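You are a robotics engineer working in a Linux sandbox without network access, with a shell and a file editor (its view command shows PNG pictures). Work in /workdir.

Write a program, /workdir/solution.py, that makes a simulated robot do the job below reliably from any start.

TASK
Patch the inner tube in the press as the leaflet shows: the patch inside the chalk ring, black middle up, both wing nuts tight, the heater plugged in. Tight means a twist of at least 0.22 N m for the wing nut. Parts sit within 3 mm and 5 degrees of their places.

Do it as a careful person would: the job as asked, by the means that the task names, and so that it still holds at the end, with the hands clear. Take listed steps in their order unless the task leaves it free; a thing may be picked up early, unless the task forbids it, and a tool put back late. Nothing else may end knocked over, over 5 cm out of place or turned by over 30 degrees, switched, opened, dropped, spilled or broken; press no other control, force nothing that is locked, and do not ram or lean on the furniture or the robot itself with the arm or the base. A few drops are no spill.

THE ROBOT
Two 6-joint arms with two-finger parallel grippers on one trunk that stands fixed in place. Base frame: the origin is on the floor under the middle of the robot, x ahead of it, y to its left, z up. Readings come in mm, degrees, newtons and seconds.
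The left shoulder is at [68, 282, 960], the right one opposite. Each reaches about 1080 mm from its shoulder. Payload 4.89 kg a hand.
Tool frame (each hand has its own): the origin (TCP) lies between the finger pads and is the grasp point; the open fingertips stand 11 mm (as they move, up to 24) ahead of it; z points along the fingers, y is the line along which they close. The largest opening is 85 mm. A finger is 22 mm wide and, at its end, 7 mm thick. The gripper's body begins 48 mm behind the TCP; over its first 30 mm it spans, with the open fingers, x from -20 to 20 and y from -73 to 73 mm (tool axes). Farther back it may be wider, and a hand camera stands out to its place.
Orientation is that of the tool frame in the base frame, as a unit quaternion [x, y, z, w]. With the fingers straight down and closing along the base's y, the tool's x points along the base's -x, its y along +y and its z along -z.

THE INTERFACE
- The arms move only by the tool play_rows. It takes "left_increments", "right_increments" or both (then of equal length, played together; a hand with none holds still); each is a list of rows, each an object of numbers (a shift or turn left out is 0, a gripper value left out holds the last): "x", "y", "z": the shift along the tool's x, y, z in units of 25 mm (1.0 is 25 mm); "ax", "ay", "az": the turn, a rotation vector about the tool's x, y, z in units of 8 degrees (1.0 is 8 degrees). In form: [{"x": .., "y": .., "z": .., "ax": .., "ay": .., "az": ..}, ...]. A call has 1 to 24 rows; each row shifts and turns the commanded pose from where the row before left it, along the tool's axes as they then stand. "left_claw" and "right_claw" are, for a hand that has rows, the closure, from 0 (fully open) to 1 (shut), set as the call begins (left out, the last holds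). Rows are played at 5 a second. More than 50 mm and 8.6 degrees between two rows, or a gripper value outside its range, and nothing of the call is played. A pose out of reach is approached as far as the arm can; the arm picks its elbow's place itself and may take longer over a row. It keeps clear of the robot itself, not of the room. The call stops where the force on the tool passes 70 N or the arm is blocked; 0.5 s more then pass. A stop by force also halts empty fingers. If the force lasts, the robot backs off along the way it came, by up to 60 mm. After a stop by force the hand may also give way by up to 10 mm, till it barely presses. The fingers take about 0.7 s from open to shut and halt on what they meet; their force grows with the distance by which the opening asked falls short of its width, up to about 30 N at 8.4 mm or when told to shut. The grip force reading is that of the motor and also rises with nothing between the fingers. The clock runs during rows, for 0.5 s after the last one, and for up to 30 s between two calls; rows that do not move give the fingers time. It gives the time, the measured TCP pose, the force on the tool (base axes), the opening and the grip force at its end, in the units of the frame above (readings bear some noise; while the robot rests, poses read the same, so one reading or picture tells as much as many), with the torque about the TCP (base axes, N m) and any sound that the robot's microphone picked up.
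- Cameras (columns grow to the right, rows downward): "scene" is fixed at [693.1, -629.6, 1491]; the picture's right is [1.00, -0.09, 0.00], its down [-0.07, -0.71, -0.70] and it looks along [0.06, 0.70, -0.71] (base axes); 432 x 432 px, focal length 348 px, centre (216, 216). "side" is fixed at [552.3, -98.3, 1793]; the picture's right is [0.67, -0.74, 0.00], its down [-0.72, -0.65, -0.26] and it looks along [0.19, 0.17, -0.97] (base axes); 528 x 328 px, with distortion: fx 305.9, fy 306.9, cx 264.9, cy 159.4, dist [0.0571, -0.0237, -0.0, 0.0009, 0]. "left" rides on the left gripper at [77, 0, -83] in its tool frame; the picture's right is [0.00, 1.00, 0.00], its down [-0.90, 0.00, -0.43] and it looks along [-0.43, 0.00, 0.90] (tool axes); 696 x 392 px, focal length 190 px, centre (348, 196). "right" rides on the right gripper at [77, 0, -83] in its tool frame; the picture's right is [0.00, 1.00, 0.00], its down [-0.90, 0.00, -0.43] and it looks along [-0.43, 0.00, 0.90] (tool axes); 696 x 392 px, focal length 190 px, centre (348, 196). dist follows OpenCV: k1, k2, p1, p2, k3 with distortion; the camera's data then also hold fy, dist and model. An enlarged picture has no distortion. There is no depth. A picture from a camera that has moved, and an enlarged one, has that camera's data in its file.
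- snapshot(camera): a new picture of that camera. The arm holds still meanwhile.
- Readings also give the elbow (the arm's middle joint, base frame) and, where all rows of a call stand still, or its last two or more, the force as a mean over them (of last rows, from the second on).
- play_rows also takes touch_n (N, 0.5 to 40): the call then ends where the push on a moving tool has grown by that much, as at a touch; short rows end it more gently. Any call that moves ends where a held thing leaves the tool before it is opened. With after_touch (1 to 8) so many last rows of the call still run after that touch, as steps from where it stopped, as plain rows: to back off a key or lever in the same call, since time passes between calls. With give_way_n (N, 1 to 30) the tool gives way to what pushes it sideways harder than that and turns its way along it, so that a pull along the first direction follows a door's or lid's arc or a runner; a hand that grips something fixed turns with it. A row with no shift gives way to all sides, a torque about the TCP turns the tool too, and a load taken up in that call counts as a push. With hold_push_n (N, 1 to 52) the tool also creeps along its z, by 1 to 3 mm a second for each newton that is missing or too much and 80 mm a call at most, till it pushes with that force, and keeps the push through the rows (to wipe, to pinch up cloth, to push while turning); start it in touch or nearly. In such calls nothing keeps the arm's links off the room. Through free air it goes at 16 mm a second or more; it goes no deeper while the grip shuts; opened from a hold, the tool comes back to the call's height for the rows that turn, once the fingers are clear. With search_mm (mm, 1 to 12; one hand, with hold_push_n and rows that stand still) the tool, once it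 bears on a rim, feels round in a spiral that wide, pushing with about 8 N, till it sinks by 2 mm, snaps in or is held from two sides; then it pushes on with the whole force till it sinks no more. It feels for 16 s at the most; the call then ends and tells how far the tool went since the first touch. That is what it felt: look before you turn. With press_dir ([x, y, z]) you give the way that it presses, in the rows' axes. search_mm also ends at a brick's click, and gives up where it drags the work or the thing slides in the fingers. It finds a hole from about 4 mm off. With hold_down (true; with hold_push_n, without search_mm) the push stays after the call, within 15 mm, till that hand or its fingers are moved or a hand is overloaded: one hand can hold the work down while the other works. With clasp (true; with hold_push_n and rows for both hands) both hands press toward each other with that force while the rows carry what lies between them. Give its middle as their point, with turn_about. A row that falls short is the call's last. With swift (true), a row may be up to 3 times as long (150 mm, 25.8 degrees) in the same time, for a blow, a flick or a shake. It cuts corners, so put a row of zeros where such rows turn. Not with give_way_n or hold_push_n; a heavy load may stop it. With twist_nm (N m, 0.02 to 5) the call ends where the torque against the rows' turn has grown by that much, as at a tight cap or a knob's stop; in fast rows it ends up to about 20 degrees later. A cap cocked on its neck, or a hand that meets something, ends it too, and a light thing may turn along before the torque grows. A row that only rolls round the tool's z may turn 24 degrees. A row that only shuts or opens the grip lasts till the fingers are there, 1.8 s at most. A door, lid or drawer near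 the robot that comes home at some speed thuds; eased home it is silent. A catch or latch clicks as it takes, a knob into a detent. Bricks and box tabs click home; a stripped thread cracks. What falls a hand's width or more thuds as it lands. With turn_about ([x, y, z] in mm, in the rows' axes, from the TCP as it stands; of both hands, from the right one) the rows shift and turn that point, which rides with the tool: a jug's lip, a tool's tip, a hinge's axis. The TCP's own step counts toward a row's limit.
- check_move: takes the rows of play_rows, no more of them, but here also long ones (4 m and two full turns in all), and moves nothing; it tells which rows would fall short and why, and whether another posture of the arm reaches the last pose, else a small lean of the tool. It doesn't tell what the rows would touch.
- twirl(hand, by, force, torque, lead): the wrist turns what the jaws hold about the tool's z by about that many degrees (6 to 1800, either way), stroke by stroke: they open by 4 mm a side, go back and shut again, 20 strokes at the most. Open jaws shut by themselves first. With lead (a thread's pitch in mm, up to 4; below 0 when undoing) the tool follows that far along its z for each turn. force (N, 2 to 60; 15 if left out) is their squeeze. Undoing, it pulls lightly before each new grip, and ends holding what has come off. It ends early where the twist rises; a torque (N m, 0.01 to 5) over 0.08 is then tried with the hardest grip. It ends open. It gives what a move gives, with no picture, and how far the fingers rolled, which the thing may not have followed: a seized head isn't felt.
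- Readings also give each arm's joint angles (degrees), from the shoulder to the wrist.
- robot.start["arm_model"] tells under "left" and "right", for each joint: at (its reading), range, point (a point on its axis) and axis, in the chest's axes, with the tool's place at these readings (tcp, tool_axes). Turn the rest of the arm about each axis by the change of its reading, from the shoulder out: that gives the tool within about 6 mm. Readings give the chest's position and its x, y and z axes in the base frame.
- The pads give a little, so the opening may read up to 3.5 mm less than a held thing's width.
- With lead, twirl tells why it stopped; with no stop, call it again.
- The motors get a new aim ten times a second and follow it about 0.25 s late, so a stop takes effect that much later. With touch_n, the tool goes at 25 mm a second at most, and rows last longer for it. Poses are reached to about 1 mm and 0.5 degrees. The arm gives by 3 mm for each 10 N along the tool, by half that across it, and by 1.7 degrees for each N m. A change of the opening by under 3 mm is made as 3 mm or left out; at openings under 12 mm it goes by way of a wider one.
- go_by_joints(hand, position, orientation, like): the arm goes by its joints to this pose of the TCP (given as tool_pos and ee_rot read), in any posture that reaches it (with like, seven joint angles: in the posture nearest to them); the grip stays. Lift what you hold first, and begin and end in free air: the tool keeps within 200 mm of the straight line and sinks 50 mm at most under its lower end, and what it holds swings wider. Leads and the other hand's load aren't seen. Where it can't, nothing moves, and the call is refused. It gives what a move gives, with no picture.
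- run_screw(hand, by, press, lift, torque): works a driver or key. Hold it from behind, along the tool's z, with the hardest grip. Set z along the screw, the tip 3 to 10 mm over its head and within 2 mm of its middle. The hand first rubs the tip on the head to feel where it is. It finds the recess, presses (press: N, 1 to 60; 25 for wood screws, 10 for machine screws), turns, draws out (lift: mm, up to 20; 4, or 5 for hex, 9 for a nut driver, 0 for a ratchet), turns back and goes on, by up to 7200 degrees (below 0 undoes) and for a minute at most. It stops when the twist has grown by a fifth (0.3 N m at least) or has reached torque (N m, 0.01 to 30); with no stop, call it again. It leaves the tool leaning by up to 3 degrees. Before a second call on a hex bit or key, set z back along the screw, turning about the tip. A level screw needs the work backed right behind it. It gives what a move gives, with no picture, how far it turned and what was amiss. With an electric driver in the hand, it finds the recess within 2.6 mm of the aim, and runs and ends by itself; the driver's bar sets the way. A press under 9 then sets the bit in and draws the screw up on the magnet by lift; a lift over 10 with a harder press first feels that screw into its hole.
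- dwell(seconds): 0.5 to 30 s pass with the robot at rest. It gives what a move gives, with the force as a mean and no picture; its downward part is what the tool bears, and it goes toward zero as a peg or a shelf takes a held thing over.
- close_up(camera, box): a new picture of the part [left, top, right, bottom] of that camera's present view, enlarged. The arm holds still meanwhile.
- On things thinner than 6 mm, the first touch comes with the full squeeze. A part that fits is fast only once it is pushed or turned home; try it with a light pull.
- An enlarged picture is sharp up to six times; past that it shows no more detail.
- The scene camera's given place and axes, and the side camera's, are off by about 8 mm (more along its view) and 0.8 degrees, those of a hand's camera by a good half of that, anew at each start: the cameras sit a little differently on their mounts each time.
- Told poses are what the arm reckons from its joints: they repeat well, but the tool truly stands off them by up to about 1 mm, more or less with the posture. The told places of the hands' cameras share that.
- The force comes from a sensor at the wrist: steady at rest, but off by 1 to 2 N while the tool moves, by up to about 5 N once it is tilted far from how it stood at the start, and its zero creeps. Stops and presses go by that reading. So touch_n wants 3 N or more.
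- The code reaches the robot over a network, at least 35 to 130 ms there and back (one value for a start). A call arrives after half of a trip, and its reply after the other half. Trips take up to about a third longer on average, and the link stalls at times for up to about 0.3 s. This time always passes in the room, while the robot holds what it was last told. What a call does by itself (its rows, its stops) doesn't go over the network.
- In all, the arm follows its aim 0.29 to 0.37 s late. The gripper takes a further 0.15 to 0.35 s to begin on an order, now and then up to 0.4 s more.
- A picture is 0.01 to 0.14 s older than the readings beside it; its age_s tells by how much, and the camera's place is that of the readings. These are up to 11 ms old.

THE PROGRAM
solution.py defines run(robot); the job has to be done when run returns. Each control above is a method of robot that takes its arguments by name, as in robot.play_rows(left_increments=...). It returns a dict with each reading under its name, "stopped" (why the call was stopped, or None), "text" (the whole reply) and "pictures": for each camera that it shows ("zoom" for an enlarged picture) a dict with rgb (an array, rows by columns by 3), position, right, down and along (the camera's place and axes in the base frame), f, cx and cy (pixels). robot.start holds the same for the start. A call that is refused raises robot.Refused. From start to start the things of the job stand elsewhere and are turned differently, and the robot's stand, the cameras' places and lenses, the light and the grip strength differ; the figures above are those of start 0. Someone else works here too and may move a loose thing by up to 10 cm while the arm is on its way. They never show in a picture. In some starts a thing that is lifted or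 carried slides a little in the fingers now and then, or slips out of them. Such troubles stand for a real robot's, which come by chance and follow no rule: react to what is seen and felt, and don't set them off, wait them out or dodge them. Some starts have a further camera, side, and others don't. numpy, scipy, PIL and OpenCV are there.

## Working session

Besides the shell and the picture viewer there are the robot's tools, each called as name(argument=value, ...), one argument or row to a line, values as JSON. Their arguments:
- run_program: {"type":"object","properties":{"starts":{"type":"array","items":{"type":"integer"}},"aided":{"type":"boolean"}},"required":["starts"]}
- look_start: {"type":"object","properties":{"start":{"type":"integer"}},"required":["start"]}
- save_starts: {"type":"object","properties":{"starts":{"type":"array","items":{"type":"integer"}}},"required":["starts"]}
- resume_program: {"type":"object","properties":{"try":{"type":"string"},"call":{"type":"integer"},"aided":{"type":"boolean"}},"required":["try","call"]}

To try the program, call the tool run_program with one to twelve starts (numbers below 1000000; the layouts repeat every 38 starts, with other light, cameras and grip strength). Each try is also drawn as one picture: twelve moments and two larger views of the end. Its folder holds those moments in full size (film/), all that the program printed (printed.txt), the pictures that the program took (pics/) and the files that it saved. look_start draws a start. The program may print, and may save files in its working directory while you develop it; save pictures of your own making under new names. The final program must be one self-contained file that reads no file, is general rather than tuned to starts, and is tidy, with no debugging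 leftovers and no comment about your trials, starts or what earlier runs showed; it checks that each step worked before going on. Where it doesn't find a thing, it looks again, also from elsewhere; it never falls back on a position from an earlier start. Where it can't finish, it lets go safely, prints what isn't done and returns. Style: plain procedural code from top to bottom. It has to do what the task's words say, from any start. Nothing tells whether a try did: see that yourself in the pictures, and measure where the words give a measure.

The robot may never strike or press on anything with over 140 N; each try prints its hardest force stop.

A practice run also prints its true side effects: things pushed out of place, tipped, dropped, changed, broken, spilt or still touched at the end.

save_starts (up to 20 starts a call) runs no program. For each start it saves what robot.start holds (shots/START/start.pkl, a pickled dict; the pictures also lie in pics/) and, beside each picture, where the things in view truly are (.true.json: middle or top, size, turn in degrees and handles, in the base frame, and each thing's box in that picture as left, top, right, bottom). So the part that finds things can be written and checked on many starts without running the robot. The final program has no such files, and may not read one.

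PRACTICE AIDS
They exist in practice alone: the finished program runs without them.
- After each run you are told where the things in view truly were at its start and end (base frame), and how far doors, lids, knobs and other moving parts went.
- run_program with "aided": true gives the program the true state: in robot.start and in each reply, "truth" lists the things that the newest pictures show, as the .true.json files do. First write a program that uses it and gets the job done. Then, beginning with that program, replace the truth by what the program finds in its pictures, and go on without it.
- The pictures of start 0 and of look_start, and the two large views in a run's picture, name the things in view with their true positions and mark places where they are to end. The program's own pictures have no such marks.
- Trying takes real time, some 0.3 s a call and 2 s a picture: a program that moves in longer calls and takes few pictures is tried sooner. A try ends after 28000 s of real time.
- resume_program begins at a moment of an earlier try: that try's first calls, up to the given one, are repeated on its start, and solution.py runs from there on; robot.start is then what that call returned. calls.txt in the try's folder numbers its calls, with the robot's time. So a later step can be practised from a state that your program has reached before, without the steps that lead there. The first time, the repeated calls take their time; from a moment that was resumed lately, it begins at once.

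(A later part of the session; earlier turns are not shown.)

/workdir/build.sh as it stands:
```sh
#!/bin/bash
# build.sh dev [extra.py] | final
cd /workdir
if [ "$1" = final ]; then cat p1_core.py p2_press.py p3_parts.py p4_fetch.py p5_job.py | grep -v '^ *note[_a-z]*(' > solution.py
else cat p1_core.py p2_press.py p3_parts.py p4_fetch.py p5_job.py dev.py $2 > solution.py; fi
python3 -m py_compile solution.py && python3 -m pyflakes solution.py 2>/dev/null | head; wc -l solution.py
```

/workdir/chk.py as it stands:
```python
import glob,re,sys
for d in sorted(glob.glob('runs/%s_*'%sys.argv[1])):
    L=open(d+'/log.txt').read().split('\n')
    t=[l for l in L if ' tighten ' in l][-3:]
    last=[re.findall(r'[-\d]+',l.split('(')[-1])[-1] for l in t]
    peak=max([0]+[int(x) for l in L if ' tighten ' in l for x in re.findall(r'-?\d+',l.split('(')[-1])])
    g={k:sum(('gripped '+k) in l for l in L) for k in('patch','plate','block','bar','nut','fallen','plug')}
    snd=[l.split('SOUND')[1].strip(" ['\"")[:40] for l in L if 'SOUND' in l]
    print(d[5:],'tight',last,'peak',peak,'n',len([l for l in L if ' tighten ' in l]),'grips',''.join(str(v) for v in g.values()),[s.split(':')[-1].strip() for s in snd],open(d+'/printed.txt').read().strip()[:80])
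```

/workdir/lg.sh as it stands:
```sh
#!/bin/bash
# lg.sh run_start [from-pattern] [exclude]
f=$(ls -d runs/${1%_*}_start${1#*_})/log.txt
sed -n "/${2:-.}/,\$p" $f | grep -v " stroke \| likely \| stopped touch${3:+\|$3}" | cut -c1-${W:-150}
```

```bash
cd /workdir && python3 chk.py 064; W=140 ./lg.sh 064_127 "STEP plate" | head -10; grep -h calibrate runs/064_start127/log.txt; echo; grep -h "SOUND\|stalled\|Traceback" runs/064_*/log.txt runs/063_*/log.txt | grep -v snap | cut -c1-150; cat runs/06[34]_*/printed.txt | head
```

```text
064_start124 tight ['30', '30', '33'] peak 45 n 7 grips 1111201 ['snap'] 
064_start125 tight ['32', '34', '32'] peak 45 n 7 grips 1131311 ['thud', 'snap'] 
064_start126 tight ['30', '30', '30'] peak 41 n 7 grips 1213201 ['snap'] 
064_start127 tight ['30', '31', '31'] peak 52 n 7 grips 1111201 ['snap'] 
064_start128 tight ['33', '30', '33'] peak 53 n 7 grips 1112201 ['snap'] 
064_start129 tight ['30', '32', '32'] peak 42 n 7 grips 1111201 ['snap'] 
064_start130 tight ['30', '37', '33'] peak 49 n 7 grips 1212301 ['snap'] 
064_start131 tight ['36', '33', '38'] peak 51 n 7 grips 1112201 ['snap'] 
064_start132 tight ['34', '31', '36'] peak 50 n 7 grips 1323201 ['snap'] 
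064_start133 tight ['30', '31', '30'] peak 43 n 7 grips 1111201 ['snap'] 
064_start134 tight ['30', '33', '38'] peak 45 n 6 grips 1111211 ['snap'] 
064_start135 tight ['33', '30', '36'] peak 53 n 7 grips 1111201 ['snap'] 
88 #55 STEP plate
91 #57 inspect right ((0.89 plate [706.0 -83.1 740.3] 10.93) (0.18 plate [793.0 -183.9 740.3] 0.87))
91 #57 grasp plate ((0.38 0 0 68.00 0) (0.39 15 0 68.00 0) (0.43 345 0 68.00 0))
93 #59 hover plate 1.00 [705.3 -83.4 740.3] [-0.75 -0.35 -0.00] 11.63
100 #64 reached [-0.20 0.50 0.22] [-0.00 0.00 0.00] [0.30 0.30 0.10]
101 #65 gripped plate 54.10 [24.9] [-0.10 0.50 0.52] [0.10 0.10 0.80]
113 #72 lowered plate [0.34 -0.05 -0.30] -2.01 [0.30 0.70 1.20]
117 #75 placed plate (0.99 0.99) [1.14 -0.60 -0.00]
117 #75 STEP block
126 #78 inspect left ((0.86 block [759.3 266.8 740.1] 133.62) (0.21 block [836.7 191.3 740.1] 137.83))
24 #15 calibrate right (5 5 5 5 5) [2.03 -0.35 -0.29 0.28 -0.28 -0.00 840.1 -65.8 780.3 -0.01] [0.08 0.18 0.36]
46 #26 calibrate left (5 5 3 5 5) [-6.8 -0.53 6.4 -0.09 -0.17 -0.63 840.6 -63.9 780.1 0.52] [0.13 0.24 0.89]

385 #228   SOUND heard: thud
194 #124 stalled [-24.2 -54.9 0.00] [-3.2 -7.3 1.20] 38.00 [-1.80 -11.4 2.00]
```

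```bash
cd /workdir && mkdir -p old/v7 && cp p?_*.py old/v7/ && ./build.sh final && grep -n "note\|open(\|pickle\|truth\|print(" solution.py; awk 'length>120' solution.py | wc -l; python3 - <<'EOF'
import ast,re
src=open('/workdir/solution.py').read(); t=ast.parse(src)
names=[n.name for n in t.body if isinstance(n,(ast.FunctionDef,ast.ClassDef))]
for n in t.body:
    if isinstance(n,ast.Assign):
        for g in n.targets:
            names+= [x.id for x in ast.walk(g) if isinstance(x,ast.Name)]
for n in names:
    if len(re.findall(r'\b'+n+r'\b',src))<2: print('unused',n)
# unused locals
for f in ast.walk(t):
    if isinstance(f,ast.FunctionDef):
        st={x.id for x in ast.walk(f) if isinstance(x,ast.Name) and isinstance(x.ctx,ast.Store)}|{a.arg for a in f.args.args}
        ld={x.id for x in ast.walk(f) if isinstance(x,ast.Name) and isinstance(x.ctx,ast.Load)}
        u=st-ld-{'_'}
        if u: print(f.name,u)
EOF
grep -n "#" solution.py | cut -c1-150
```

```text
1413 solution.py
1412:        print(f"Stopped because {trouble}. Not done:", ", ".join(steps[len(state["done"]):]))
0
16:WORKPLACE = np.array([770.0, -40.0, -180.0])  # middle of the first survey, from the chest
49:# ---------------------------------------------------------------- arms
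200:# ---------------------------------------------------------------- cameras
278:# ---------------------------------------------------------------- the press
282:BASE = np.array([75.0, 90.0])  # half the length of its sides
286:TUBE_BEND = 150.0  # the tube's middle line runs at this distance round the oblong TUBE_CORE
448:# ---------------------------------------------------------------- the loose parts
604:# ---------------------------------------------------------------- finding and taking a part
606:# width between the fingers, opening asked to hold it, height of the fingertips over its underside
616:# the turns of the hand from the part's own yaw, and the pitches, with which it can be gripped
622:DRAGGING = {"nut": 5.5, "fallen nut": 5.5, "plug": 15.0}  # cost of first dragging a part clear of the press
623:WING_PLAY = 33.0  # degrees that a nut can turn between the pads till its wings meet them
1033:# ---------------------------------------------------------------- the stack
1036:# height over its seat below which a part is on the studs, and below which it counts as seated
1136:# ---------------------------------------------------------------- the wing nuts
1140:LOOSE_TURN = 2100.0  # degrees that bring a nut from the start of its thread to just above the bar
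1274:# ---------------------------------------------------------------- the plug
1387:# ---------------------------------------------------------------- the job
```

run_program(
  starts=[136,137,138,139,140,141,142,143,144,145,146,147],
)

```text
start 136: the program ran to its end; ended at 700 s after 431 calls; force stops 0; side effects: none; picture: runs/065_start136/film.png
truly, at the start (base frame, mm): rubber patch middle [529.0, -54.0, 761.0], turned -111.0 degrees; round mould plate middle [658.0, 186.0, 744.0], turned -154.0 degrees; heater block middle [626.0, 61.0, 762.0], turned -178.0 degrees; clamp bar middle [589.0, -402.0, 745.0], turned -98.0 degrees; wing nut middle [568.0, -203.0, 750.0], turned 9.0 degrees; wing nut middle [562.0, -156.0, 750.0], turned 92.0 degrees; heater plug middle [836.0, -228.0, 749.0], turned 80.0 degrees; patch rest middle [529.0, -54.0, 750.0], turned -111.0 degrees; blue plug middle [676.0, 388.0, 746.0], turned -90.0 degrees; blue lead middle [579.0, 411.0, 743.0]; blue plug middle [676.0, 434.0, 746.0], turned -90.0 degrees
truly, at the end (base frame, mm): rubber patch middle [690.0, -116.0, 781.0], turned -133.0 degrees; round mould plate middle [690.0, -115.0, 787.0], turned 164.0 degrees; heater block middle [690.0, -114.0, 813.0], turned 90.0 degrees; clamp bar middle [690.0, -115.0, 822.0], turned -90.0 degrees; wing nut middle [744.0, -115.0, 837.0], turned -22.0 degrees; wing nut middle [636.0, -115.0, 837.0], turned -11.0 degrees; heater plug middle [690.0, -115.0, 849.0], turned 0.0 degrees; blue lead middle [579.0, 411.0, 743.0]; orange lead middle [579.0, 509.0, 743.0]; blue plug middle [676.0, 434.0, 746.0], turned -90.0 degrees; orange plug middle [676.0, 486.0, 746.0], turned -90.0 degrees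; blue plug middle [676.0, 388.0, 746.0], turned -90.0 degrees; orange plug middle [676.0, 532.0, 746.0], turned -90.0 degrees; purple plug middle [676.0, 584.0, 746.0], turned -90.0 degrees

start 137: the program ran to its end; ended at 1053 s after 595 calls; force stops 0; side effects: none; picture: runs/065_start137/film.png
truly, at the start (base frame, mm): rubber patch middle [663.0, 135.0, 761.0], turned -94.0 degrees; round mould plate middle [629.0, 0.0, 744.0], turned -140.0 degrees; heater block middle [701.0, 261.0, 762.0], turned 169.0 degrees; clamp bar middle [784.0, -217.0, 745.0], turned 164.0 degrees; wing nut middle [621.0, -141.0, 750.0], turned 29.0 degrees; wing nut middle [651.0, -75.0, 750.0], turned -19.0 degrees; heater plug middle [945.0, -96.0, 749.0], turned 81.0 degrees; patch rest middle [663.0, 135.0, 750.0], turned -94.0 degrees
truly, at the end (base frame, mm): rubber patch middle [790.0, -15.0, 781.0], turned -140.0 degrees; round mould plate middle [791.0, -16.0, 787.0], turned -165.0 degrees; heater block middle [790.0, -16.0, 813.0], turned 90.0 degrees; clamp bar middle [791.0, -16.0, 822.0], turned 90.0 degrees; wing nut middle [844.0, -15.0, 837.0], turned -22.0 degrees; wing nut middle [736.0, -15.0, 837.0], turned -12.0 degrees; heater plug middle [790.0, -16.0, 848.0], turned 0.0 degrees; blue lead middle [679.0, 511.0, 743.0]; orange lead middle [679.0, 609.0, 743.0]; blue plug middle [776.0, 488.0, 746.0], turned -90.0 degrees

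start 138: the program ran to its end; ended at 696 s after 419 calls; force stops 0; side effects: none; picture: runs/065_start138/film.png
truly, at the start (base frame, mm): rubber patch middle [602.0, 184.0, 761.0], turned -115.0 degrees; round mould plate middle [691.0, -131.0, 744.0], turned 161.0 degrees; heater block middle [678.0, 373.0, 762.0], turned 164.0 degrees; clamp bar middle [633.0, -233.0, 745.0], turned -60.0 degrees; wing nut middle [571.0, 89.0, 750.0], turned -113.0 degrees; wing nut middle [539.0, -18.0, 750.0], turned -111.0 degrees; heater plug middle [862.0, -116.0, 749.0], turned 97.0 degrees; blue plug middle [726.0, 538.0, 746.0], turned -90.0 degrees; patch rest middle [602.0, 184.0, 750.0], turned -115.0 degrees; blue lead middle [629.0, 561.0, 743.0]; blue plug middle [726.0, 584.0, 746.0], turned -90.0 degrees; orange plug middle [726.0, 636.0, 746.0], turned -90.0 degrees; orange lead middle [629.0, 659.0, 743.0]
truly, at the end (base frame, mm): rubber patch middle [739.0, 35.0, 781.0], turned -152.0 degrees; round mould plate middle [741.0, 35.0, 787.0], turned 151.0 degrees; heater block middle [741.0, 35.0, 813.0], turned 90.0 degrees; clamp bar middle [741.0, 34.0, 822.0], turned -90.0 degrees; wing nut middle [686.0, 35.0, 837.0], turned 166.0 degrees; wing nut middle [794.0, 35.0, 837.0], turned 157.0 degrees; heater plug middle [740.0, 35.0, 848.0], turned 0.0 degrees; blue lead middle [629.0, 561.0, 743.0]; orange lead middle [629.0, 659.0, 743.0]; blue plug middle [726.0, 538.0, 746.0], turned -90.0 degrees; blue plug middle [726.0, 584.0, 746.0], turned -90.0 degrees; patch rest middle [602.0, 184.0, 750.0], turned -115.0 degrees

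start 139: the program ran to its end; ended at 699 s after 394 calls; force stops 0; side effects: none; picture: runs/065_start139/film.png
truly, at the start (base frame, mm): rubber patch middle [565.0, 199.0, 761.0], turned -87.0 degrees; round mould plate middle [693.0, 258.0, 744.0], turned 62.0 degrees; heater block middle [667.0, 432.0, 762.0], turned -91.0 degrees; clamp bar middle [606.0, -112.0, 745.0], turned -7.0 degrees; wing nut middle [625.0, 41.0, 750.0], turned -90.0 degrees; wing nut middle [612.0, -273.0, 750.0], turned -16.0 degrees; heater plug middle [862.0, -117.0, 749.0], turned 93.0 degrees; patch rest middle [565.0, 199.0, 750.0], turned -87.0 degrees; blue plug middle [726.0, 538.0, 746.0], turned -90.0 degrees; blue lead middle [629.0, 561.0, 743.0]; blue plug middle [726.0, 584.0, 746.0], turned -90.0 degrees
truly, at the end (base frame, mm): rubber patch middle [740.0, 35.0, 781.0], turned -123.0 degrees; round mould plate middle [740.0, 35.0, 787.0], turned 66.0 degrees; heater block middle [740.0, 36.0, 813.0], turned -90.0 degrees; clamp bar middle [740.0, 35.0, 822.0], turned -90.0 degrees; wing nut middle [686.0, 35.0, 837.0], turned 174.0 degrees; wing nut middle [794.0, 35.0, 837.0], turned -23.0 degrees; heater plug middle [740.0, 36.0, 848.0], turned 0.0 degrees; blue lead middle [629.0, 561.0, 743.0]; orange lead middle [629.0, 659.0, 743.0]; blue plug middle [726.0, 538.0, 746.0], turned -90.0 degrees; patch rest middle [565.0, 199.0, 750.0], turned -87.0 degrees; blue plug middle [726.0, 584.0, 746.0], turned -90.0 degrees

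start 140: the program ran to its end; ended at 857 s after 522 calls; force stops 0; side effects: none; picture: runs/065_start140/film.png
truly, at the start (base frame, mm): rubber patch middle [700.0, 17.0, 761.0], turned -61.0 degrees; round mould plate middle [664.0, -264.0, 744.0], turned -61.0 degrees; heater block middle [775.0, 228.0, 762.0], turned 47.0 degrees; clamp bar middle [727.0, -338.0, 745.0], turned -91.0 degrees; wing nut middle [667.0, -398.0, 750.0], turned 121.0 degrees; wing nut middle [641.0, -63.0, 750.0], turned -136.0 degrees; heater plug middle [915.0, -247.0, 749.0], turned 83.0 degrees; patch rest middle [700.0, 17.0, 750.0], turned -61.0 degrees; blue lead middle [679.0, 361.0, 743.0]; blue plug middle [776.0, 338.0, 746.0], turned -90.0 degrees; blue plug middle [776.0, 384.0, 746.0], turned -90.0 degrees; orange lead middle [679.0, 459.0, 743.0]; orange plug middle [776.0, 436.0, 746.0], turned -90.0 degrees
truly, at the end (base frame, mm): rubber patch middle [789.0, -165.0, 781.0], turned -80.0 degrees; round mould plate middle [791.0, -165.0, 787.0], turned -58.0 degrees; heater block middle [789.0, -165.0, 813.0], turned 90.0 degrees; clamp bar middle [790.0, -165.0, 822.0], turned -90.0 degrees; wing nut middle [844.0, -165.0, 837.0], turned 163.0 degrees; wing nut middle [736.0, -165.0, 837.0], turned 159.0 degrees; heater plug middle [789.0, -165.0, 849.0], turned 0.0 degrees; orange lead middle [679.0, 459.0, 743.0]; blue lead middle [679.0, 361.0, 743.0]; orange plug middle [776.0, 436.0, 746.0], turned -90.0 degrees; orange plug middle [776.0, 482.0, 746.0], turned -90.0 degrees

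start 141: the program ran to its end; ended at 732 s after 423 calls; force stops 0; side effects: none; picture: runs/065_start141/film.png
truly, at the start (base frame, mm): rubber patch middle [655.0, 101.0, 761.0], turned -65.0 degrees; round mould plate middle [613.0, -55.0, 744.0], turned -23.0 degrees; heater block middle [624.0, 322.0, 762.0], turned 37.0 degrees; clamp bar middle [685.0, -374.0, 745.0], turned -89.0 degrees; wing nut middle [612.0, -201.0, 750.0], turned -34.0 degrees; wing nut middle [669.0, -274.0, 750.0], turned 71.0 degrees; heater plug middle [885.0, -194.0, 749.0], turned 91.0 degrees; patch rest middle [655.0, 101.0, 750.0], turned -65.0 degrees; blue plug middle [726.0, 438.0, 746.0], turned -90.0 degrees; blue lead middle [629.0, 461.0, 743.0]; blue plug middle [726.0, 484.0, 746.0], turned -90.0 degrees
truly, at the end (base frame, mm): rubber patch middle [740.0, -64.0, 781.0], turned -103.0 degrees; round mould plate middle [741.0, -66.0, 787.0], turned -49.0 degrees; heater block middle [741.0, -65.0, 813.0], turned 89.0 degrees; clamp bar middle [740.0, -65.0, 822.0], turned -90.0 degrees; wing nut middle [794.0, -65.0, 837.0], turned -22.0 degrees; wing nut middle [686.0, -65.0, 837.0], turned -18.0 degrees; heater plug middle [741.0, -65.0, 848.0], turned 0.0 degrees; blue lead middle [629.0, 461.0, 743.0]; orange lead middle [629.0, 559.0, 743.0]; blue plug middle [726.0, 438.0, 746.0], turned -90.0 degrees; blue plug middle [726.0, 484.0, 746.0], turned -90.0 degrees; orange plug middle [726.0, 536.0, 746.0], turned -90.0 degrees; orange plug middle [726.0, 582.0, 746.0], turned -90.0 degrees

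start 142: the program ran to its end; ended at 684 s after 410 calls; force stops 0; side effects: none; picture: runs/065_start142/film.png
truly, at the start (base frame, mm): rubber patch middle [538.0, 110.0, 761.0], turned -87.0 degrees; round mould plate middle [587.0, -30.0, 744.0], turned -20.0 degrees; heater block middle [567.0, 292.0, 762.0], turned -45.0 degrees; clamp bar middle [703.0, -272.0, 745.0], turned 19.0 degrees; wing nut middle [618.0, -151.0, 750.0], turned 5.0 degrees; wing nut middle [639.0, -101.0, 750.0], turned -95.0 degrees; heater plug middle [833.0, -61.0, 749.0], turned 84.0 degrees; patch rest middle [538.0, 110.0, 750.0], turned -87.0 degrees; blue lead middle [579.0, 561.0, 743.0]; blue plug middle [676.0, 538.0, 746.0], turned -90.0 degrees; blue plug middle [676.0, 584.0, 746.0], turned -90.0 degrees
truly, at the end (base frame, mm): rubber patch middle [690.0, 35.0, 781.0], turned -123.0 degrees; round mould plate middle [690.0, 34.0, 787.0], turned -46.0 degrees; heater block middle [690.0, 35.0, 813.0], turned -90.0 degrees; clamp bar middle [691.0, 35.0, 822.0], turned 90.0 degrees; wing nut middle [744.0, 35.0, 837.0], turned -27.0 degrees; wing nut middle [636.0, 35.0, 837.0], turned 168.0 degrees; heater plug middle [690.0, 35.0, 848.0], turned 0.0 degrees; blue lead middle [579.0, 561.0, 743.0]; blue plug middle [676.0, 538.0, 746.0], turned -90.0 degrees; orange lead middle [579.0, 659.0, 743.0]; blue plug middle [676.0, 584.0, 746.0], turned -90.0 degrees; orange plug middle [676.0, 636.0, 746.0], turned -90.0 degrees

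start 143: the program ran to its end; ended at 834 s after 486 calls; force stops 0; side effects: none; picture: runs/065_start143/film.png
truly, at the start (base frame, mm): rubber patch middle [726.0, 66.0, 761.0], turned -95.0 degrees; round mould plate middle [791.0, 162.0, 744.0], turned -158.0 degrees; heater block middle [806.0, 289.0, 762.0], turned -10.0 degrees; clamp bar middle [896.0, -359.0, 745.0], turned -176.0 degrees; wing nut middle [689.0, -408.0, 750.0], turned -135.0 degrees; wing nut middle [722.0, -52.0, 750.0], turned 125.0 degrees; heater plug middle [980.0, -188.0, 749.0], turned 82.0 degrees; patch rest middle [726.0, 66.0, 750.0], turned -95.0 degrees
truly, at the end (base frame, mm): rubber patch middle [840.0, -65.0, 781.0], turned -117.0 degrees; round mould plate middle [842.0, -65.0, 787.0], turned -60.0 degrees; heater block middle [840.0, -65.0, 813.0], turned -90.0 degrees; clamp bar middle [840.0, -65.0, 822.0], turned -90.0 degrees; wing nut middle [894.0, -65.0, 837.0], turned 160.0 degrees; wing nut middle [786.0, -65.0, 837.0], turned 168.0 degrees; heater plug middle [840.0, -65.0, 848.0], turned 0.0 degrees; blue lead middle [729.0, 461.0, 743.0]; orange lead middle [729.0, 559.0, 743.0]

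start 144: the program ran to its end; ended at 750 s after 430 calls; force stops 0; side effects: none; picture: runs/065_start144/film.png
truly, at the start (base frame, mm): rubber patch middle [741.0, 56.0, 761.0], turned -62.0 degrees; round mould plate middle [701.0, 93.0, 744.0], turned 140.0 degrees; heater block middle [733.0, 194.0, 762.0], turned 92.0 degrees; clamp bar middle [802.0, -321.0, 745.0], turned 114.0 degrees; wing nut middle [713.0, -161.0, 750.0], turned 164.0 degrees; wing nut middle [669.0, 111.0, 750.0], turned -95.0 degrees; heater plug middle [997.0, -200.0, 749.0], turned 83.0 degrees; blue lead middle [729.0, 461.0, 743.0]; blue plug middle [826.0, 438.0, 746.0], turned -90.0 degrees; blue plug middle [826.0, 484.0, 746.0], turned -90.0 degrees; orange lead middle [729.0, 559.0, 743.0]; orange plug middle [826.0, 536.0, 746.0], turned -90.0 degrees; orange plug middle [826.0, 582.0, 746.0], turned -90.0 degrees; patch rest middle [741.0, 56.0, 750.0], turned -62.0 degrees; purple plug middle [826.0, 634.0, 746.0], turned -90.0 degrees
truly, at the end (base frame, mm): rubber patch middle [839.0, -65.0, 781.0], turned -84.0 degrees; round mould plate middle [841.0, -65.0, 787.0], turned 159.0 degrees; heater block middle [841.0, -65.0, 813.0], turned 90.0 degrees; clamp bar middle [841.0, -65.0, 822.0], turned 90.0 degrees; wing nut middle [786.0, -65.0, 837.0], turned 173.0 degrees; wing nut middle [894.0, -65.0, 837.0], turned 157.0 degrees; heater plug middle [840.0, -65.0, 848.0], turned 0.0 degrees; blue lead middle [729.0, 461.0, 743.0]; orange lead middle [729.0, 559.0, 743.0]

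start 145: the program ran to its end; ended at 747 s after 418 calls; force stops 0; side effects: none; picture: runs/065_start145/film.png
truly, at the start (base frame, mm): rubber patch middle [584.0, 62.0, 761.0], turned -105.0 degrees; round mould plate middle [600.0, -39.0, 744.0], turned 87.0 degrees; heater block middle [651.0, 274.0, 762.0], turned 161.0 degrees; clamp bar middle [618.0, -201.0, 745.0], turned -67.0 degrees; wing nut middle [651.0, -107.0, 750.0], turned 112.0 degrees; wing nut middle [647.0, -309.0, 750.0], turned -99.0 degrees; heater plug middle [903.0, -144.0, 749.0], turned 89.0 degrees; patch rest middle [584.0, 62.0, 750.0], turned -105.0 degrees; blue lead middle [629.0, 511.0, 743.0]
truly, at the end (base frame, mm): rubber patch middle [740.0, -16.0, 781.0], turned -142.0 degrees; round mould plate middle [740.0, -15.0, 787.0], turned 62.0 degrees; heater block middle [741.0, -15.0, 813.0], turned 90.0 degrees; clamp bar middle [740.0, -15.0, 822.0], turned -90.0 degrees; wing nut middle [686.0, -15.0, 837.0], turned 171.0 degrees; wing nut middle [794.0, -15.0, 837.0], turned 153.0 degrees; heater plug middle [741.0, -16.0, 848.0], turned 0.0 degrees; blue lead middle [629.0, 511.0, 743.0]; orange lead middle [629.0, 609.0, 743.0]; blue plug middle [726.0, 488.0, 746.0], turned -90.0 degrees; blue plug middle [726.0, 534.0, 746.0], turned -90.0 degrees; orange plug middle [726.0, 586.0, 746.0], turned -90.0 degrees

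start 146: the program ran to its end; ended at 709 s after 445 calls; force stops 0; side effects: none; picture: runs/065_start146/film.png
truly, at the start (base frame, mm): rubber patch middle [643.0, 69.0, 761.0], turned -97.0 degrees; round mould plate middle [643.0, -26.0, 744.0], turned 29.0 degrees; heater block middle [728.0, 244.0, 762.0], turned -104.0 degrees; clamp bar middle [680.0, -386.0, 745.0], turned -88.0 degrees; wing nut middle [665.0, -117.0, 750.0], turned 49.0 degrees; wing nut middle [698.0, -225.0, 750.0], turned -85.0 degrees; heater plug middle [909.0, -139.0, 749.0], turned 88.0 degrees; patch rest middle [643.0, 69.0, 750.0], turned -97.0 degrees
truly, at the end (base frame, mm): rubber patch middle [789.0, -65.0, 781.0], turned -120.0 degrees; round mould plate middle [791.0, -64.0, 787.0], turned 2.0 degrees; heater block middle [789.0, -65.0, 813.0], turned -90.0 degrees; clamp bar middle [789.0, -65.0, 822.0], turned -90.0 degrees; wing nut middle [844.0, -65.0, 837.0], turned -23.0 degrees; wing nut middle [736.0, -65.0, 837.0], turned 172.0 degrees; heater plug middle [789.0, -65.0, 848.0], turned 0.0 degrees; blue lead middle [679.0, 461.0, 743.0]; orange lead middle [679.0, 559.0, 743.0]; blue plug middle [776.0, 438.0, 746.0], turned -90.0 degrees; blue plug middle [776.0, 484.0, 746.0], turned -90.0 degrees

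start 147: the program ran to its end; ended at 754 s after 444 calls; force stops 0; side effects: none; picture: runs/065_start147/film.png
truly, at the start (base frame, mm): rubber patch middle [680.0, 95.0, 761.0], turned -110.0 degrees; round mould plate middle [666.0, 286.0, 744.0], turned -178.0 degrees; heater block middle [840.0, 343.0, 762.0], turned -1.0 degrees; clamp bar middle [740.0, -321.0, 745.0], turned 160.0 degrees; wing nut middle [685.0, -89.0, 750.0], turned -141.0 degrees; wing nut middle [728.0, -192.0, 750.0], turned 84.0 degrees; heater plug middle [940.0, -154.0, 749.0], turned 87.0 degrees; patch rest middle [680.0, 95.0, 750.0], turned -110.0 degrees
truly, at the end (base frame, mm): rubber patch middle [839.0, -15.0, 781.0], turned -147.0 degrees; round mould plate middle [840.0, -16.0, 787.0], turned -175.0 degrees; heater block middle [841.0, -16.0, 813.0], turned -90.0 degrees; clamp bar middle [840.0, -15.0, 822.0], turned 90.0 degrees; wing nut middle [894.0, -15.0, 837.0], turned 143.0 degrees; wing nut middle [786.0, -15.0, 837.0], turned -18.0 degrees; heater plug middle [840.0, -16.0, 848.0], turned 0.0 degrees; blue lead middle [729.0, 511.0, 743.0]; orange lead middle [729.0, 609.0, 743.0]
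```

```bash
cd /workdir; wc -c runs/065_*/printed.txt; head -5 runs/065_start137/calls.txt | cut -c1-250; for d in runs/065_*; do echo -n "$(basename $d) "; grep -oi "snap\b\|thud\|crack" $d/calls.txt | sort | uniq -c | tr '\n' ' '; echo; done; ls runs/065_start137 runs/065_start137/film
```

```text
0 runs/065_start136/printed.txt
0 runs/065_start137/printed.txt
0 runs/065_start138/printed.txt
0 runs/065_start139/printed.txt
0 runs/065_start140/printed.txt
0 runs/065_start141/printed.txt
0 runs/065_start142/printed.txt
0 runs/065_start143/printed.txt
0 runs/065_start144/printed.txt
0 runs/065_start145/printed.txt
0 runs/065_start146/printed.txt
0 runs/065_start147/printed.txt
0 total
1 1.9 s play_rows
2 2.0 s close_up
3 3.9 s play_rows
4 3.9 s close_up
5 6.3 s play_rows
065_start136 
065_start137 
065_start138 
065_start139 
065_start140 
065_start141 
065_start142 
065_start143 
065_start144 
065_start145 
065_start146 
065_start147 
runs/065_start137:
calls.txt
film
film.png
pics
printed.txt
solution.py

runs/065_start137/film:
00_0s.png
01_42s.png
02_79s.png
03_114s.png
04_164s.png
05_239s.png
06_341s.png
07_489s.png
08_670s.png
09_787s.png
10_923s.png
11_1053s.png
```

View /workdir/runs/065_start137/film.png

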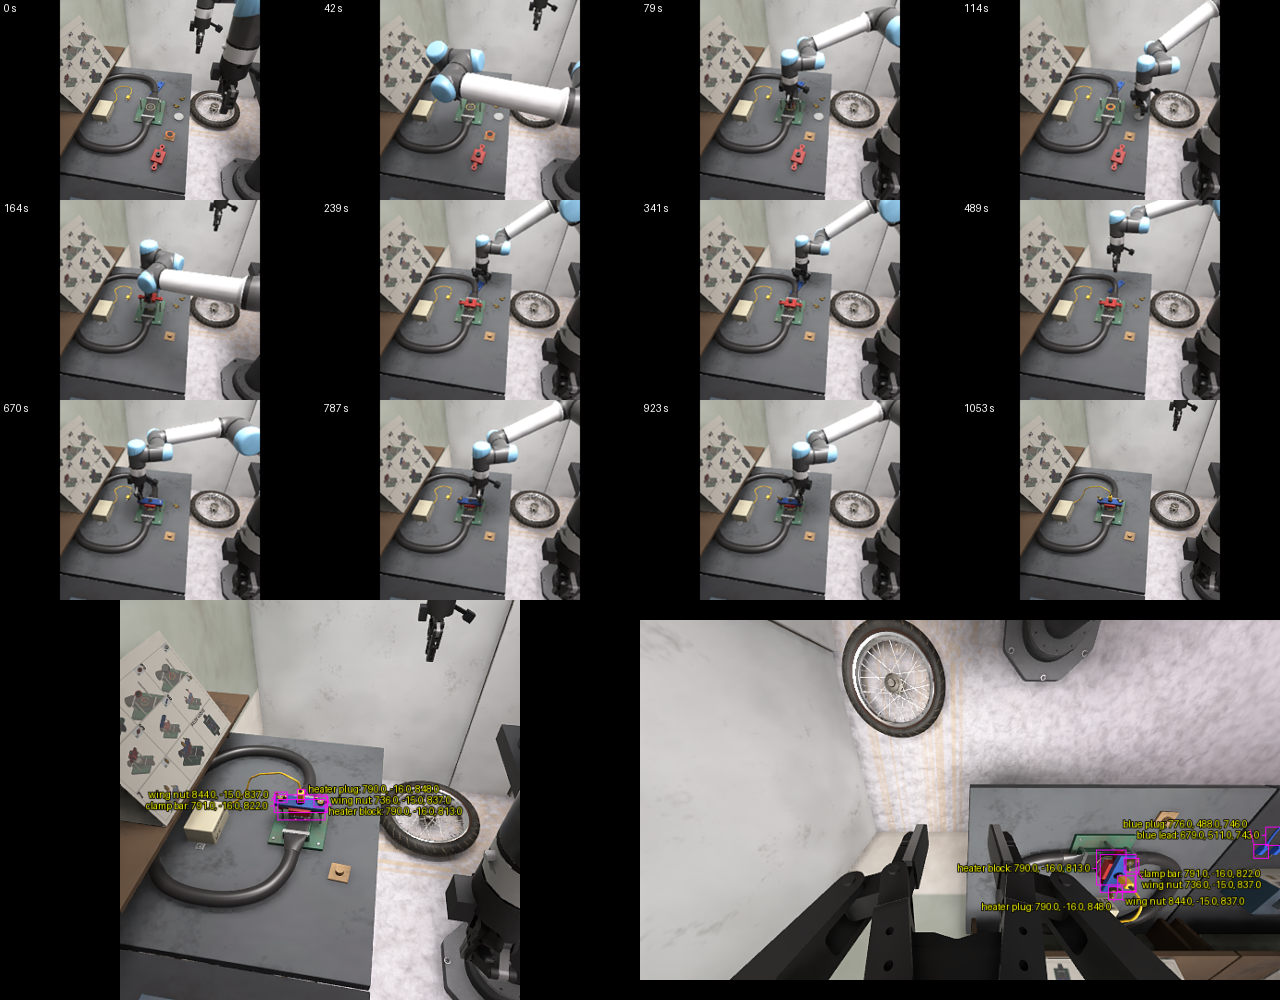

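```bash
cd /workdir && cp solution.py final_v7.py && ./build.sh dev
```

```text
1510 solution.py
```

run_program(
  starts=[137,140,143],
)

```text
start 137: the program ran to its end; ended at 1112 s after 620 calls; force stops 0; side effects: none; picture: runs/066_start137/film.png
truly, at the start (base frame, mm): rubber patch middle [663.0, 135.0, 761.0], turned -94.0 degrees; round mould plate middle [629.0, 0.0, 744.0], turned -140.0 degrees; heater block middle [701.0, 261.0, 762.0], turned 169.0 degrees; clamp bar middle [784.0, -217.0, 745.0], turned 164.0 degrees; wing nut middle [621.0, -141.0, 750.0], turned 29.0 degrees; wing nut middle [651.0, -75.0, 750.0], turned -19.0 degrees; heater plug middle [945.0, -96.0, 749.0], turned 81.0 degrees; patch rest middle [663.0, 135.0, 750.0], turned -94.0 degrees
truly, at the end (base frame, mm): rubber patch middle [789.0, -15.0, 781.0], turned -132.0 degrees; round mould plate middle [790.0, -14.0, 787.0], turned -166.0 degrees; heater block middle [791.0, -15.0, 813.0], turned 90.0 degrees; clamp bar middle [789.0, -15.0, 822.0], turned 90.0 degrees; wing nut middle [844.0, -15.0, 837.0], turned -28.0 degrees; wing nut middle [736.0, -15.0, 837.0], turned -13.0 degrees; heater plug middle [790.0, -16.0, 848.0], turned 0.0 degrees; blue lead middle [679.0, 511.0, 743.0]; orange lead middle [679.0, 609.0, 743.0]; blue plug middle [776.0, 488.0, 746.0], turned -90.0 degrees

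start 140: the program ran to its end; ended at 899 s after 553 calls; force stops 0; side effects: none; picture: runs/066_start140/film.png
truly, at the start (base frame, mm): rubber patch middle [700.0, 17.0, 761.0], turned -61.0 degrees; round mould plate middle [664.0, -264.0, 744.0], turned -61.0 degrees; heater block middle [775.0, 228.0, 762.0], turned 47.0 degrees; clamp bar middle [727.0, -338.0, 745.0], turned -91.0 degrees; wing nut middle [667.0, -398.0, 750.0], turned 121.0 degrees; wing nut middle [641.0, -63.0, 750.0], turned -136.0 degrees; heater plug middle [915.0, -247.0, 749.0], turned 83.0 degrees; patch rest middle [700.0, 17.0, 750.0], turned -61.0 degrees; blue lead middle [679.0, 361.0, 743.0]; blue plug middle [776.0, 338.0, 746.0], turned -90.0 degrees; blue plug middle [776.0, 384.0, 746.0], turned -90.0 degrees; orange lead middle [679.0, 459.0, 743.0]; orange plug middle [776.0, 436.0, 746.0], turned -90.0 degrees
truly, at the end (base frame, mm): rubber patch middle [790.0, -165.0, 781.0], turned -91.0 degrees; round mould plate middle [791.0, -165.0, 787.0], turned -69.0 degrees; heater block middle [790.0, -165.0, 813.0], turned 89.0 degrees; clamp bar middle [790.0, -165.0, 822.0], turned -91.0 degrees; wing nut middle [844.0, -165.0, 837.0], turned 159.0 degrees; wing nut middle [736.0, -165.0, 837.0], turned 115.0 degrees; heater plug middle [790.0, -165.0, 849.0], turned 0.0 degrees; orange lead middle [679.0, 459.0, 743.0]; blue lead middle [679.0, 361.0, 743.0]; orange plug middle [776.0, 436.0, 746.0], turned -90.0 degrees; orange plug middle [776.0, 482.0, 746.0], turned -90.0 degrees

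start 143: the program ran to its end; ended at 877 s after 532 calls; force stops 0; side effects: none; picture: runs/066_start143/film.png
truly, at the start (base frame, mm): rubber patch middle [726.0, 66.0, 761.0], turned -95.0 degrees; round mould plate middle [791.0, 162.0, 744.0], turned -158.0 degrees; heater block middle [806.0, 289.0, 762.0], turned -10.0 degrees; clamp bar middle [896.0, -359.0, 745.0], turned -176.0 degrees; wing nut middle [689.0, -408.0, 750.0], turned -135.0 degrees; wing nut middle [722.0, -52.0, 750.0], turned 125.0 degrees; heater plug middle [980.0, -188.0, 749.0], turned 82.0 degrees; patch rest middle [726.0, 66.0, 750.0], turned -95.0 degrees
truly, at the end (base frame, mm): rubber patch middle [839.0, -65.0, 781.0], turned -118.0 degrees; round mould plate middle [841.0, -64.0, 787.0], turned -154.0 degrees; heater block middle [840.0, -65.0, 813.0], turned -91.0 degrees; clamp bar middle [841.0, -65.0, 822.0], turned -91.0 degrees; wing nut middle [894.0, -65.0, 837.0], turned 149.0 degrees; wing nut middle [786.0, -65.0, 837.0], turned 115.0 degrees; heater plug middle [840.0, -65.0, 848.0], turned 0.0 degrees; blue lead middle [729.0, 461.0, 743.0]; orange lead middle [729.0, 559.0, 743.0]
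```

```bash
cd /workdir && python3 chk.py 066; awk '/STEP bar/,/STEP wing/' runs/066_start137/log.txt | cut -c1-170
```

```text
066_start137 tight ['30', '32', '31'] peak 48 n 6 grips 11112201 ['snap'] 
066_start140 tight ['31', '32', '31'] peak 46 n 7 grips 2219201 ['snap'] 
066_start143 tight ['30', '30', '40'] peak 47 n 8 grips 1113201 ['snap'] 
167 #108 STEP bar
167 #108 likely bar [783.3 -216.4 740.9]
167 #108 likely bar [768.3 -171.4 741.0]
167 #108 likely bar [753.3 -256.4 740.9]
167 #108 likely bar [773.3 -123.9 741.0]
167 #108 likely bar [820.8 -268.9 740.9]
183 #113 inspect right ((0.63 bar [783.7 -216.8 740.9] 73.38) (0.54 bar [784.0 -217.0 740.9] 73.36))
183 #113 grasp bar ((3.77 0 0 52.00 -58) (3.89 180 0 52.00 -58) (4.13 0 0 45.00 -58))
192 #116 hover bar 0.60 [783.9 -216.6 740.9] [0.23 0.20 0.00] 0.45
201 #121 reached [-0.05 -0.31 1.21] [-0.00 -0.00 0.00] [-0.70 -0.10 -0.10]
203 #122 gripped bar 37.90 [37.8] [-0.45 -0.41 1.11] [-0.40 2.40 0.10]
204 #123 stalled [-45.4 -52.0 0.00] [-0.90 -3.8 0.60] 37.90 [-3.5 -6.7 3.1]
207 #125 likely bar [768.3 -171.4 741.0]
207 #125 likely bar [753.3 -256.4 740.9]
207 #125 likely bar [773.3 -123.9 741.0]
207 #125 likely bar [820.8 -268.9 740.9]
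219 #129 inspect right ((0.62 bar [784.3 -217.4 740.9] 73.06) (0.55 bar [784.4 -217.2 740.9] 72.95))
219 #129 grasp bar ((3.77 0 0 52.00 -58) (3.89 180 0 52.00 -58) (4.13 0 0 45.00 -58))
228 #132 hover bar 0.57 [784.3 -217.5 740.9] [0.01 -0.11 0.00] 0.41
234 #135 reached [0.31 0.30 0.51] [-0.00 -0.00 0.00] [-1.00 0.10 0.50]
236 #136 gripped bar 37.90 [37.2] [0.31 0.20 0.51] [-0.50 0.10 0.40]
237 #137 stalled [-45.4 -52.0 0.00] [-0.90 -1.80 0.10] 37.90 [-0.30 -4.0 -0.60]
240 #139 likely bar [768.3 -171.4 741.0]
240 #139 likely bar [753.3 -256.4 740.9]
240 #139 likely bar [773.3 -123.9 741.0]
240 #139 likely bar [820.8 -268.9 740.9]
252 #143 inspect right ((0.62 bar [784.7 -217.9 740.9] 72.70) (0.54 bar [784.9 -217.9 740.9] 72.66))
252 #143 grasp bar ((3.73 0 0 52.00 -58) (3.86 180 0 52.00 -58) (4.09 0 0 45.00 -58))
261 #146 hover bar 0.62 [784.8 -217.7 740.9] [0.10 0.18 0.00] 0.52
266 #148 reached [0.43 -0.38 0.91] [-0.00 -0.00 0.00] [-0.70 -0.40 -1.00]
268 #149 gripped bar 37.90 [37.2] [0.03 -0.38 0.81] [-0.40 -0.30 -0.90]
269 #150 stalled [-47.4 -54.2 0.00] [-1.00 -3.1 0.70] 37.90 [-4.1 -5.1 3.4]
273 #152 likely bar [768.3 -171.4 741.0]
273 #152 likely bar [753.3 -256.4 740.9]
273 #152 likely bar [773.3 -123.9 741.0]
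273 #152 likely bar [820.8 -268.9 740.9]
285 #156 inspect right ((0.63 bar [785.5 -218.3 740.9] 72.37) (0.54 bar [785.6 -218.6 740.9] 72.36))
285 #156 grasp bar ((3.77 0 0 52.00 -58) (3.90 180 0 52.00 -58) (4.13 0 0 45.00 -58))
294 #159 hover bar 0.56 [785.1 -218.7 740.9] [-0.41 -0.33 0.00] 0.48
299 #162 reached [0.31 0.48 0.51] [-0.00 -0.00 0.00] [-0.30 -0.30 -0.80]
301 #163 gripped bar 37.90 [37.0] [0.51 0.38 0.51] [4.2 -0.10 -0.50]
303 #164 stalled [-47.4 -54.2 0.00] [-1.40 -3.2 0.70] 37.90 [-0.40 -6.3 0.10]
306 #166 likely bar [768.3 -171.4 741.0]
306 #166 likely bar [753.3 -256.4 740.9]
306 #166 likely bar [773.3 -123.9 741.0]
306 #166 likely bar [820.8 -268.9 740.9]
318 #170 inspect right ((0.62 bar [786.0 -219.0 740.9] 71.90) (0.52 bar [786.0 -219.3 740.9] 71.91))
318 #170 grasp bar ((3.78 0 0 52.00 -58) (3.91 180 0 52.00 -58) (4.14 0 0 45.00 -58))
327 #173 hover bar 0.54 [786.0 -219.2 740.9] [0.02 -0.18 0.00] 0.58
334 #178 reached [0.06 -0.50 0.01] [-0.00 -0.00 0.00] [-0.70 -0.50 -0.70]
336 #179 gripped bar 37.90 [37.1] [0.06 -0.60 0.01] [0.00 -1.00 -0.40]
338 #180 stalled [-47.5 -54.1 0.00] [-1.10 -3.2 0.50] 37.90 [-4.9 -7.4 0.30]
341 #182 likely bar [768.3 -171.4 741.0]
341 #182 likely bar [753.3 -256.4 740.9]
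341 #182 likely bar [773.3 -123.9 741.0]
341 #182 likely bar [820.8 -268.9 740.9]
353 #186 inspect right ((0.61 bar [786.6 -219.6 740.9] 71.54) (0.52 bar [786.7 -219.6 740.9] 71.57))
353 #186 grasp bar ((3.73 0 0 52.00 -58) (3.86 180 0 52.00 -58) (4.08 0 0 45.00 -58))
362 #189 hover bar 0.59 [786.6 -219.8 740.9] [0.08 -0.19 0.00] -0.03
368 #192 reached [-0.85 0.05 -0.49] [-0.00 -0.00 0.00] [-1.50 -0.40 -0.80]
370 #193 gripped bar 37.90 [37.7] [0.45 -0.85 -0.49] [2.30 -0.40 -1.30]
371 #194 stalled [-47.8 -53.9 0.00] [-1.80 -3.8 0.70] 37.90 [-2.90 -9.7 0.10]
374 #196 likely bar [768.3 -171.4 741.0]
374 #196 likely bar [753.3 -256.4 740.9]
374 #196 likely bar [773.3 -123.9 741.0]
374 #196 likely bar [820.8 -268.9 740.9]
386 #200 inspect right ((0.61 bar [787.0 -220.4 740.9] 70.97) (0.51 bar [787.2 -220.2 740.9] 70.89))
386 #200 grasp bar ((3.73 0 0 52.00 -58) (3.86 180 0 52.00 -58) (4.09 0 0 45.00 -58))
395 #203 hover bar 0.55 [787.1 -220.3 740.9] [0.11 0.13 0.00] 0.55
401 #206 reached [0.37 0.22 -0.49] [-0.00 -0.00 0.00] [-1.10 0.00 -0.20]
403 #207 gripped bar 37.90 [37.8] [0.67 0.12 -0.49] [0.60 0.20 -0.50]
404 #208 stalled [-47.7 -54.0 0.00] [-1.50 -3.8 0.30] 37.90 [-4.8 -8.5 1.10]
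408 #210 likely bar [768.3 -171.4 741.0]
408 #210 likely bar [753.3 -256.4 740.9]
408 #210 likely bar [773.3 -123.9 741.0]
408 #210 likely bar [820.8 -268.9 740.9]
420 #214 inspect right ((0.62 bar [788.2 -221.3 740.9] 70.40) (0.50 bar [788.3 -221.0 740.9] 70.25))
420 #214 grasp bar ((3.74 0 0 52.00 -58) (3.88 180 0 52.00 -58) (4.10 0 0 45.00 -58))
429 #217 hover bar 0.62 [788.1 -221.4 740.9] [-0.11 -0.11 0.00] 0.10
436 #222 reached [0.21 0.18 -0.69] [-0.00 -0.00 0.00] [-1.20 -0.50 -0.90]
438 #223 gripped bar 37.90 [38.0] [0.31 0.18 -0.59] [-1.90 -0.70 -0.60]
439 #224 stalled [-49.9 -56.0 0.00] [-2.10 -4.5 0.60] 37.90 [-4.1 -10.0 0.40]
442 #226 likely bar [768.3 -171.4 741.0]
442 #226 likely bar [753.3 -256.4 740.9]
442 #226 likely bar [773.3 -123.9 741.0]
442 #226 likely bar [820.8 -268.9 740.9]
455 #230 inspect right ((0.63 bar [788.7 -221.9 740.9] 68.80) (0.51 bar [789.0 -221.8 740.9] 68.66))
455 #230 grasp bar ((3.76 0 0 52.00 -58) (3.90 180 0 52.00 -58) (4.11 0 0 45.00 -58))
463 #233 hover bar 0.57 [788.7 -222.0 740.9] [-0.04 -0.12 0.00] -0.12
468 #235 reached [0.11 0.16 -0.09] [-0.00 -0.00 0.00] [-1.00 -0.40 -1.00]
470 #236 gripped bar 38.40 [37.0] [-0.29 0.06 -0.39] [-0.20 0.20 -0.70]
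472 #237 stalled [-50.6 -55.3 0.00] [-7.2 -12.6 1.70] 38.40 [-3.8 -7.5 4.6]
475 #239 likely bar [768.3 -171.4 741.0]
475 #239 likely bar [753.3 -256.4 740.9]
475 #239 likely bar [773.3 -123.9 741.0]
475 #239 likely bar [820.8 -268.9 740.9]
488 #243 inspect right ((0.64 bar [789.4 -223.5 740.9] 65.41) (0.53 bar [789.9 -223.8 740.9] 65.14))
488 #243 grasp bar ((3.87 0 0 52.00 -58) (4.04 180 0 52.00 -58) (4.23 0 0 45.00 -58))
496 #246 hover bar 0.53 [790.8 -225.6 740.9] [1.48 -2.01 0.00] -1.71
503 #251 reached [-0.73 0.26 0.41] [-0.00 -0.00 0.00] [-1.20 0.30 -0.40]
505 #252 gripped bar 0.00 [27.6] [-1.63 0.26 0.91] [-0.80 -1.70 -0.20]
508 #254 likely bar [768.3 -171.4 741.0]
508 #254 likely bar [753.3 -256.4 740.9]
508 #254 likely bar [773.3 -123.9 741.0]
508 #254 likely bar [820.8 -268.9 740.9]
520 #258 inspect right ((0.66 bar [835.3 -244.6 740.9] 3.12) (0.60 bar [835.6 -244.7 740.9] 2.98))
520 #258 grasp bar ((9.80 0 0 45.00 58) (10.24 0 0 52.00 58) (12.05 0 15 45.00 58))
527 #260 hover bar 0.67 [835.0 -244.7 740.9] [-0.32 -0.10 -0.00] 0.12
539 #267 reached [0.69 0.91 0.61] [16.9 16.1 -0.00] [-0.60 0.80 0.40]
541 #268 gripped bar 37.90 [38.1] [0.79 -0.19 -0.19] [-1.60 0.60 -0.10]
548 #271 likely bar [768.3 -171.4 741.0]
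548 #271 likely bar [753.3 -256.4 740.9]
548 #271 likely bar [773.3 -123.9 741.0]
548 #271 likely bar [820.8 -268.9 740.9]
552 #273 inspect right ((0.67 bar [902.1 -214.4 740.9] 2.87) (0.45 fallen bar [898.5 -226.0 740.9] 3.33))
552 #273 grasp bar ((1.37 0 0 52.00 0) (1.72 0 0 45.00 0) (3.51 0 15 52.00 0))
555 #275 hover bar 0.81 [902.0 -214.4 740.9] [-0.10 0.04 0.00] 0.12
562 #280 reached [1.28 -0.09 0.11] [0.00 0.00 -0.00] [-0.70 -0.70 -1.20]
564 #281 gripped bar 37.90 [37.9] [0.98 -0.29 -0.09] [-1.10 -0.30 -0.50]
571 #285 held bar 0.89 37.90 [0.48 0.31 -0.19] [0.45 0.82 0.22]
579 #291 stopped touch [789.5 -14.7 842.2] [-0.70 0.10 -2.70]
579 #291 lowered bar [-0.58 0.09 -0.29] -1.89 [-0.70 0.10 -2.70]
582 #294 placed bar (0.61 0.61) [-0.68 0.36 -0.00]
582 #294 STEP wing nuts
```

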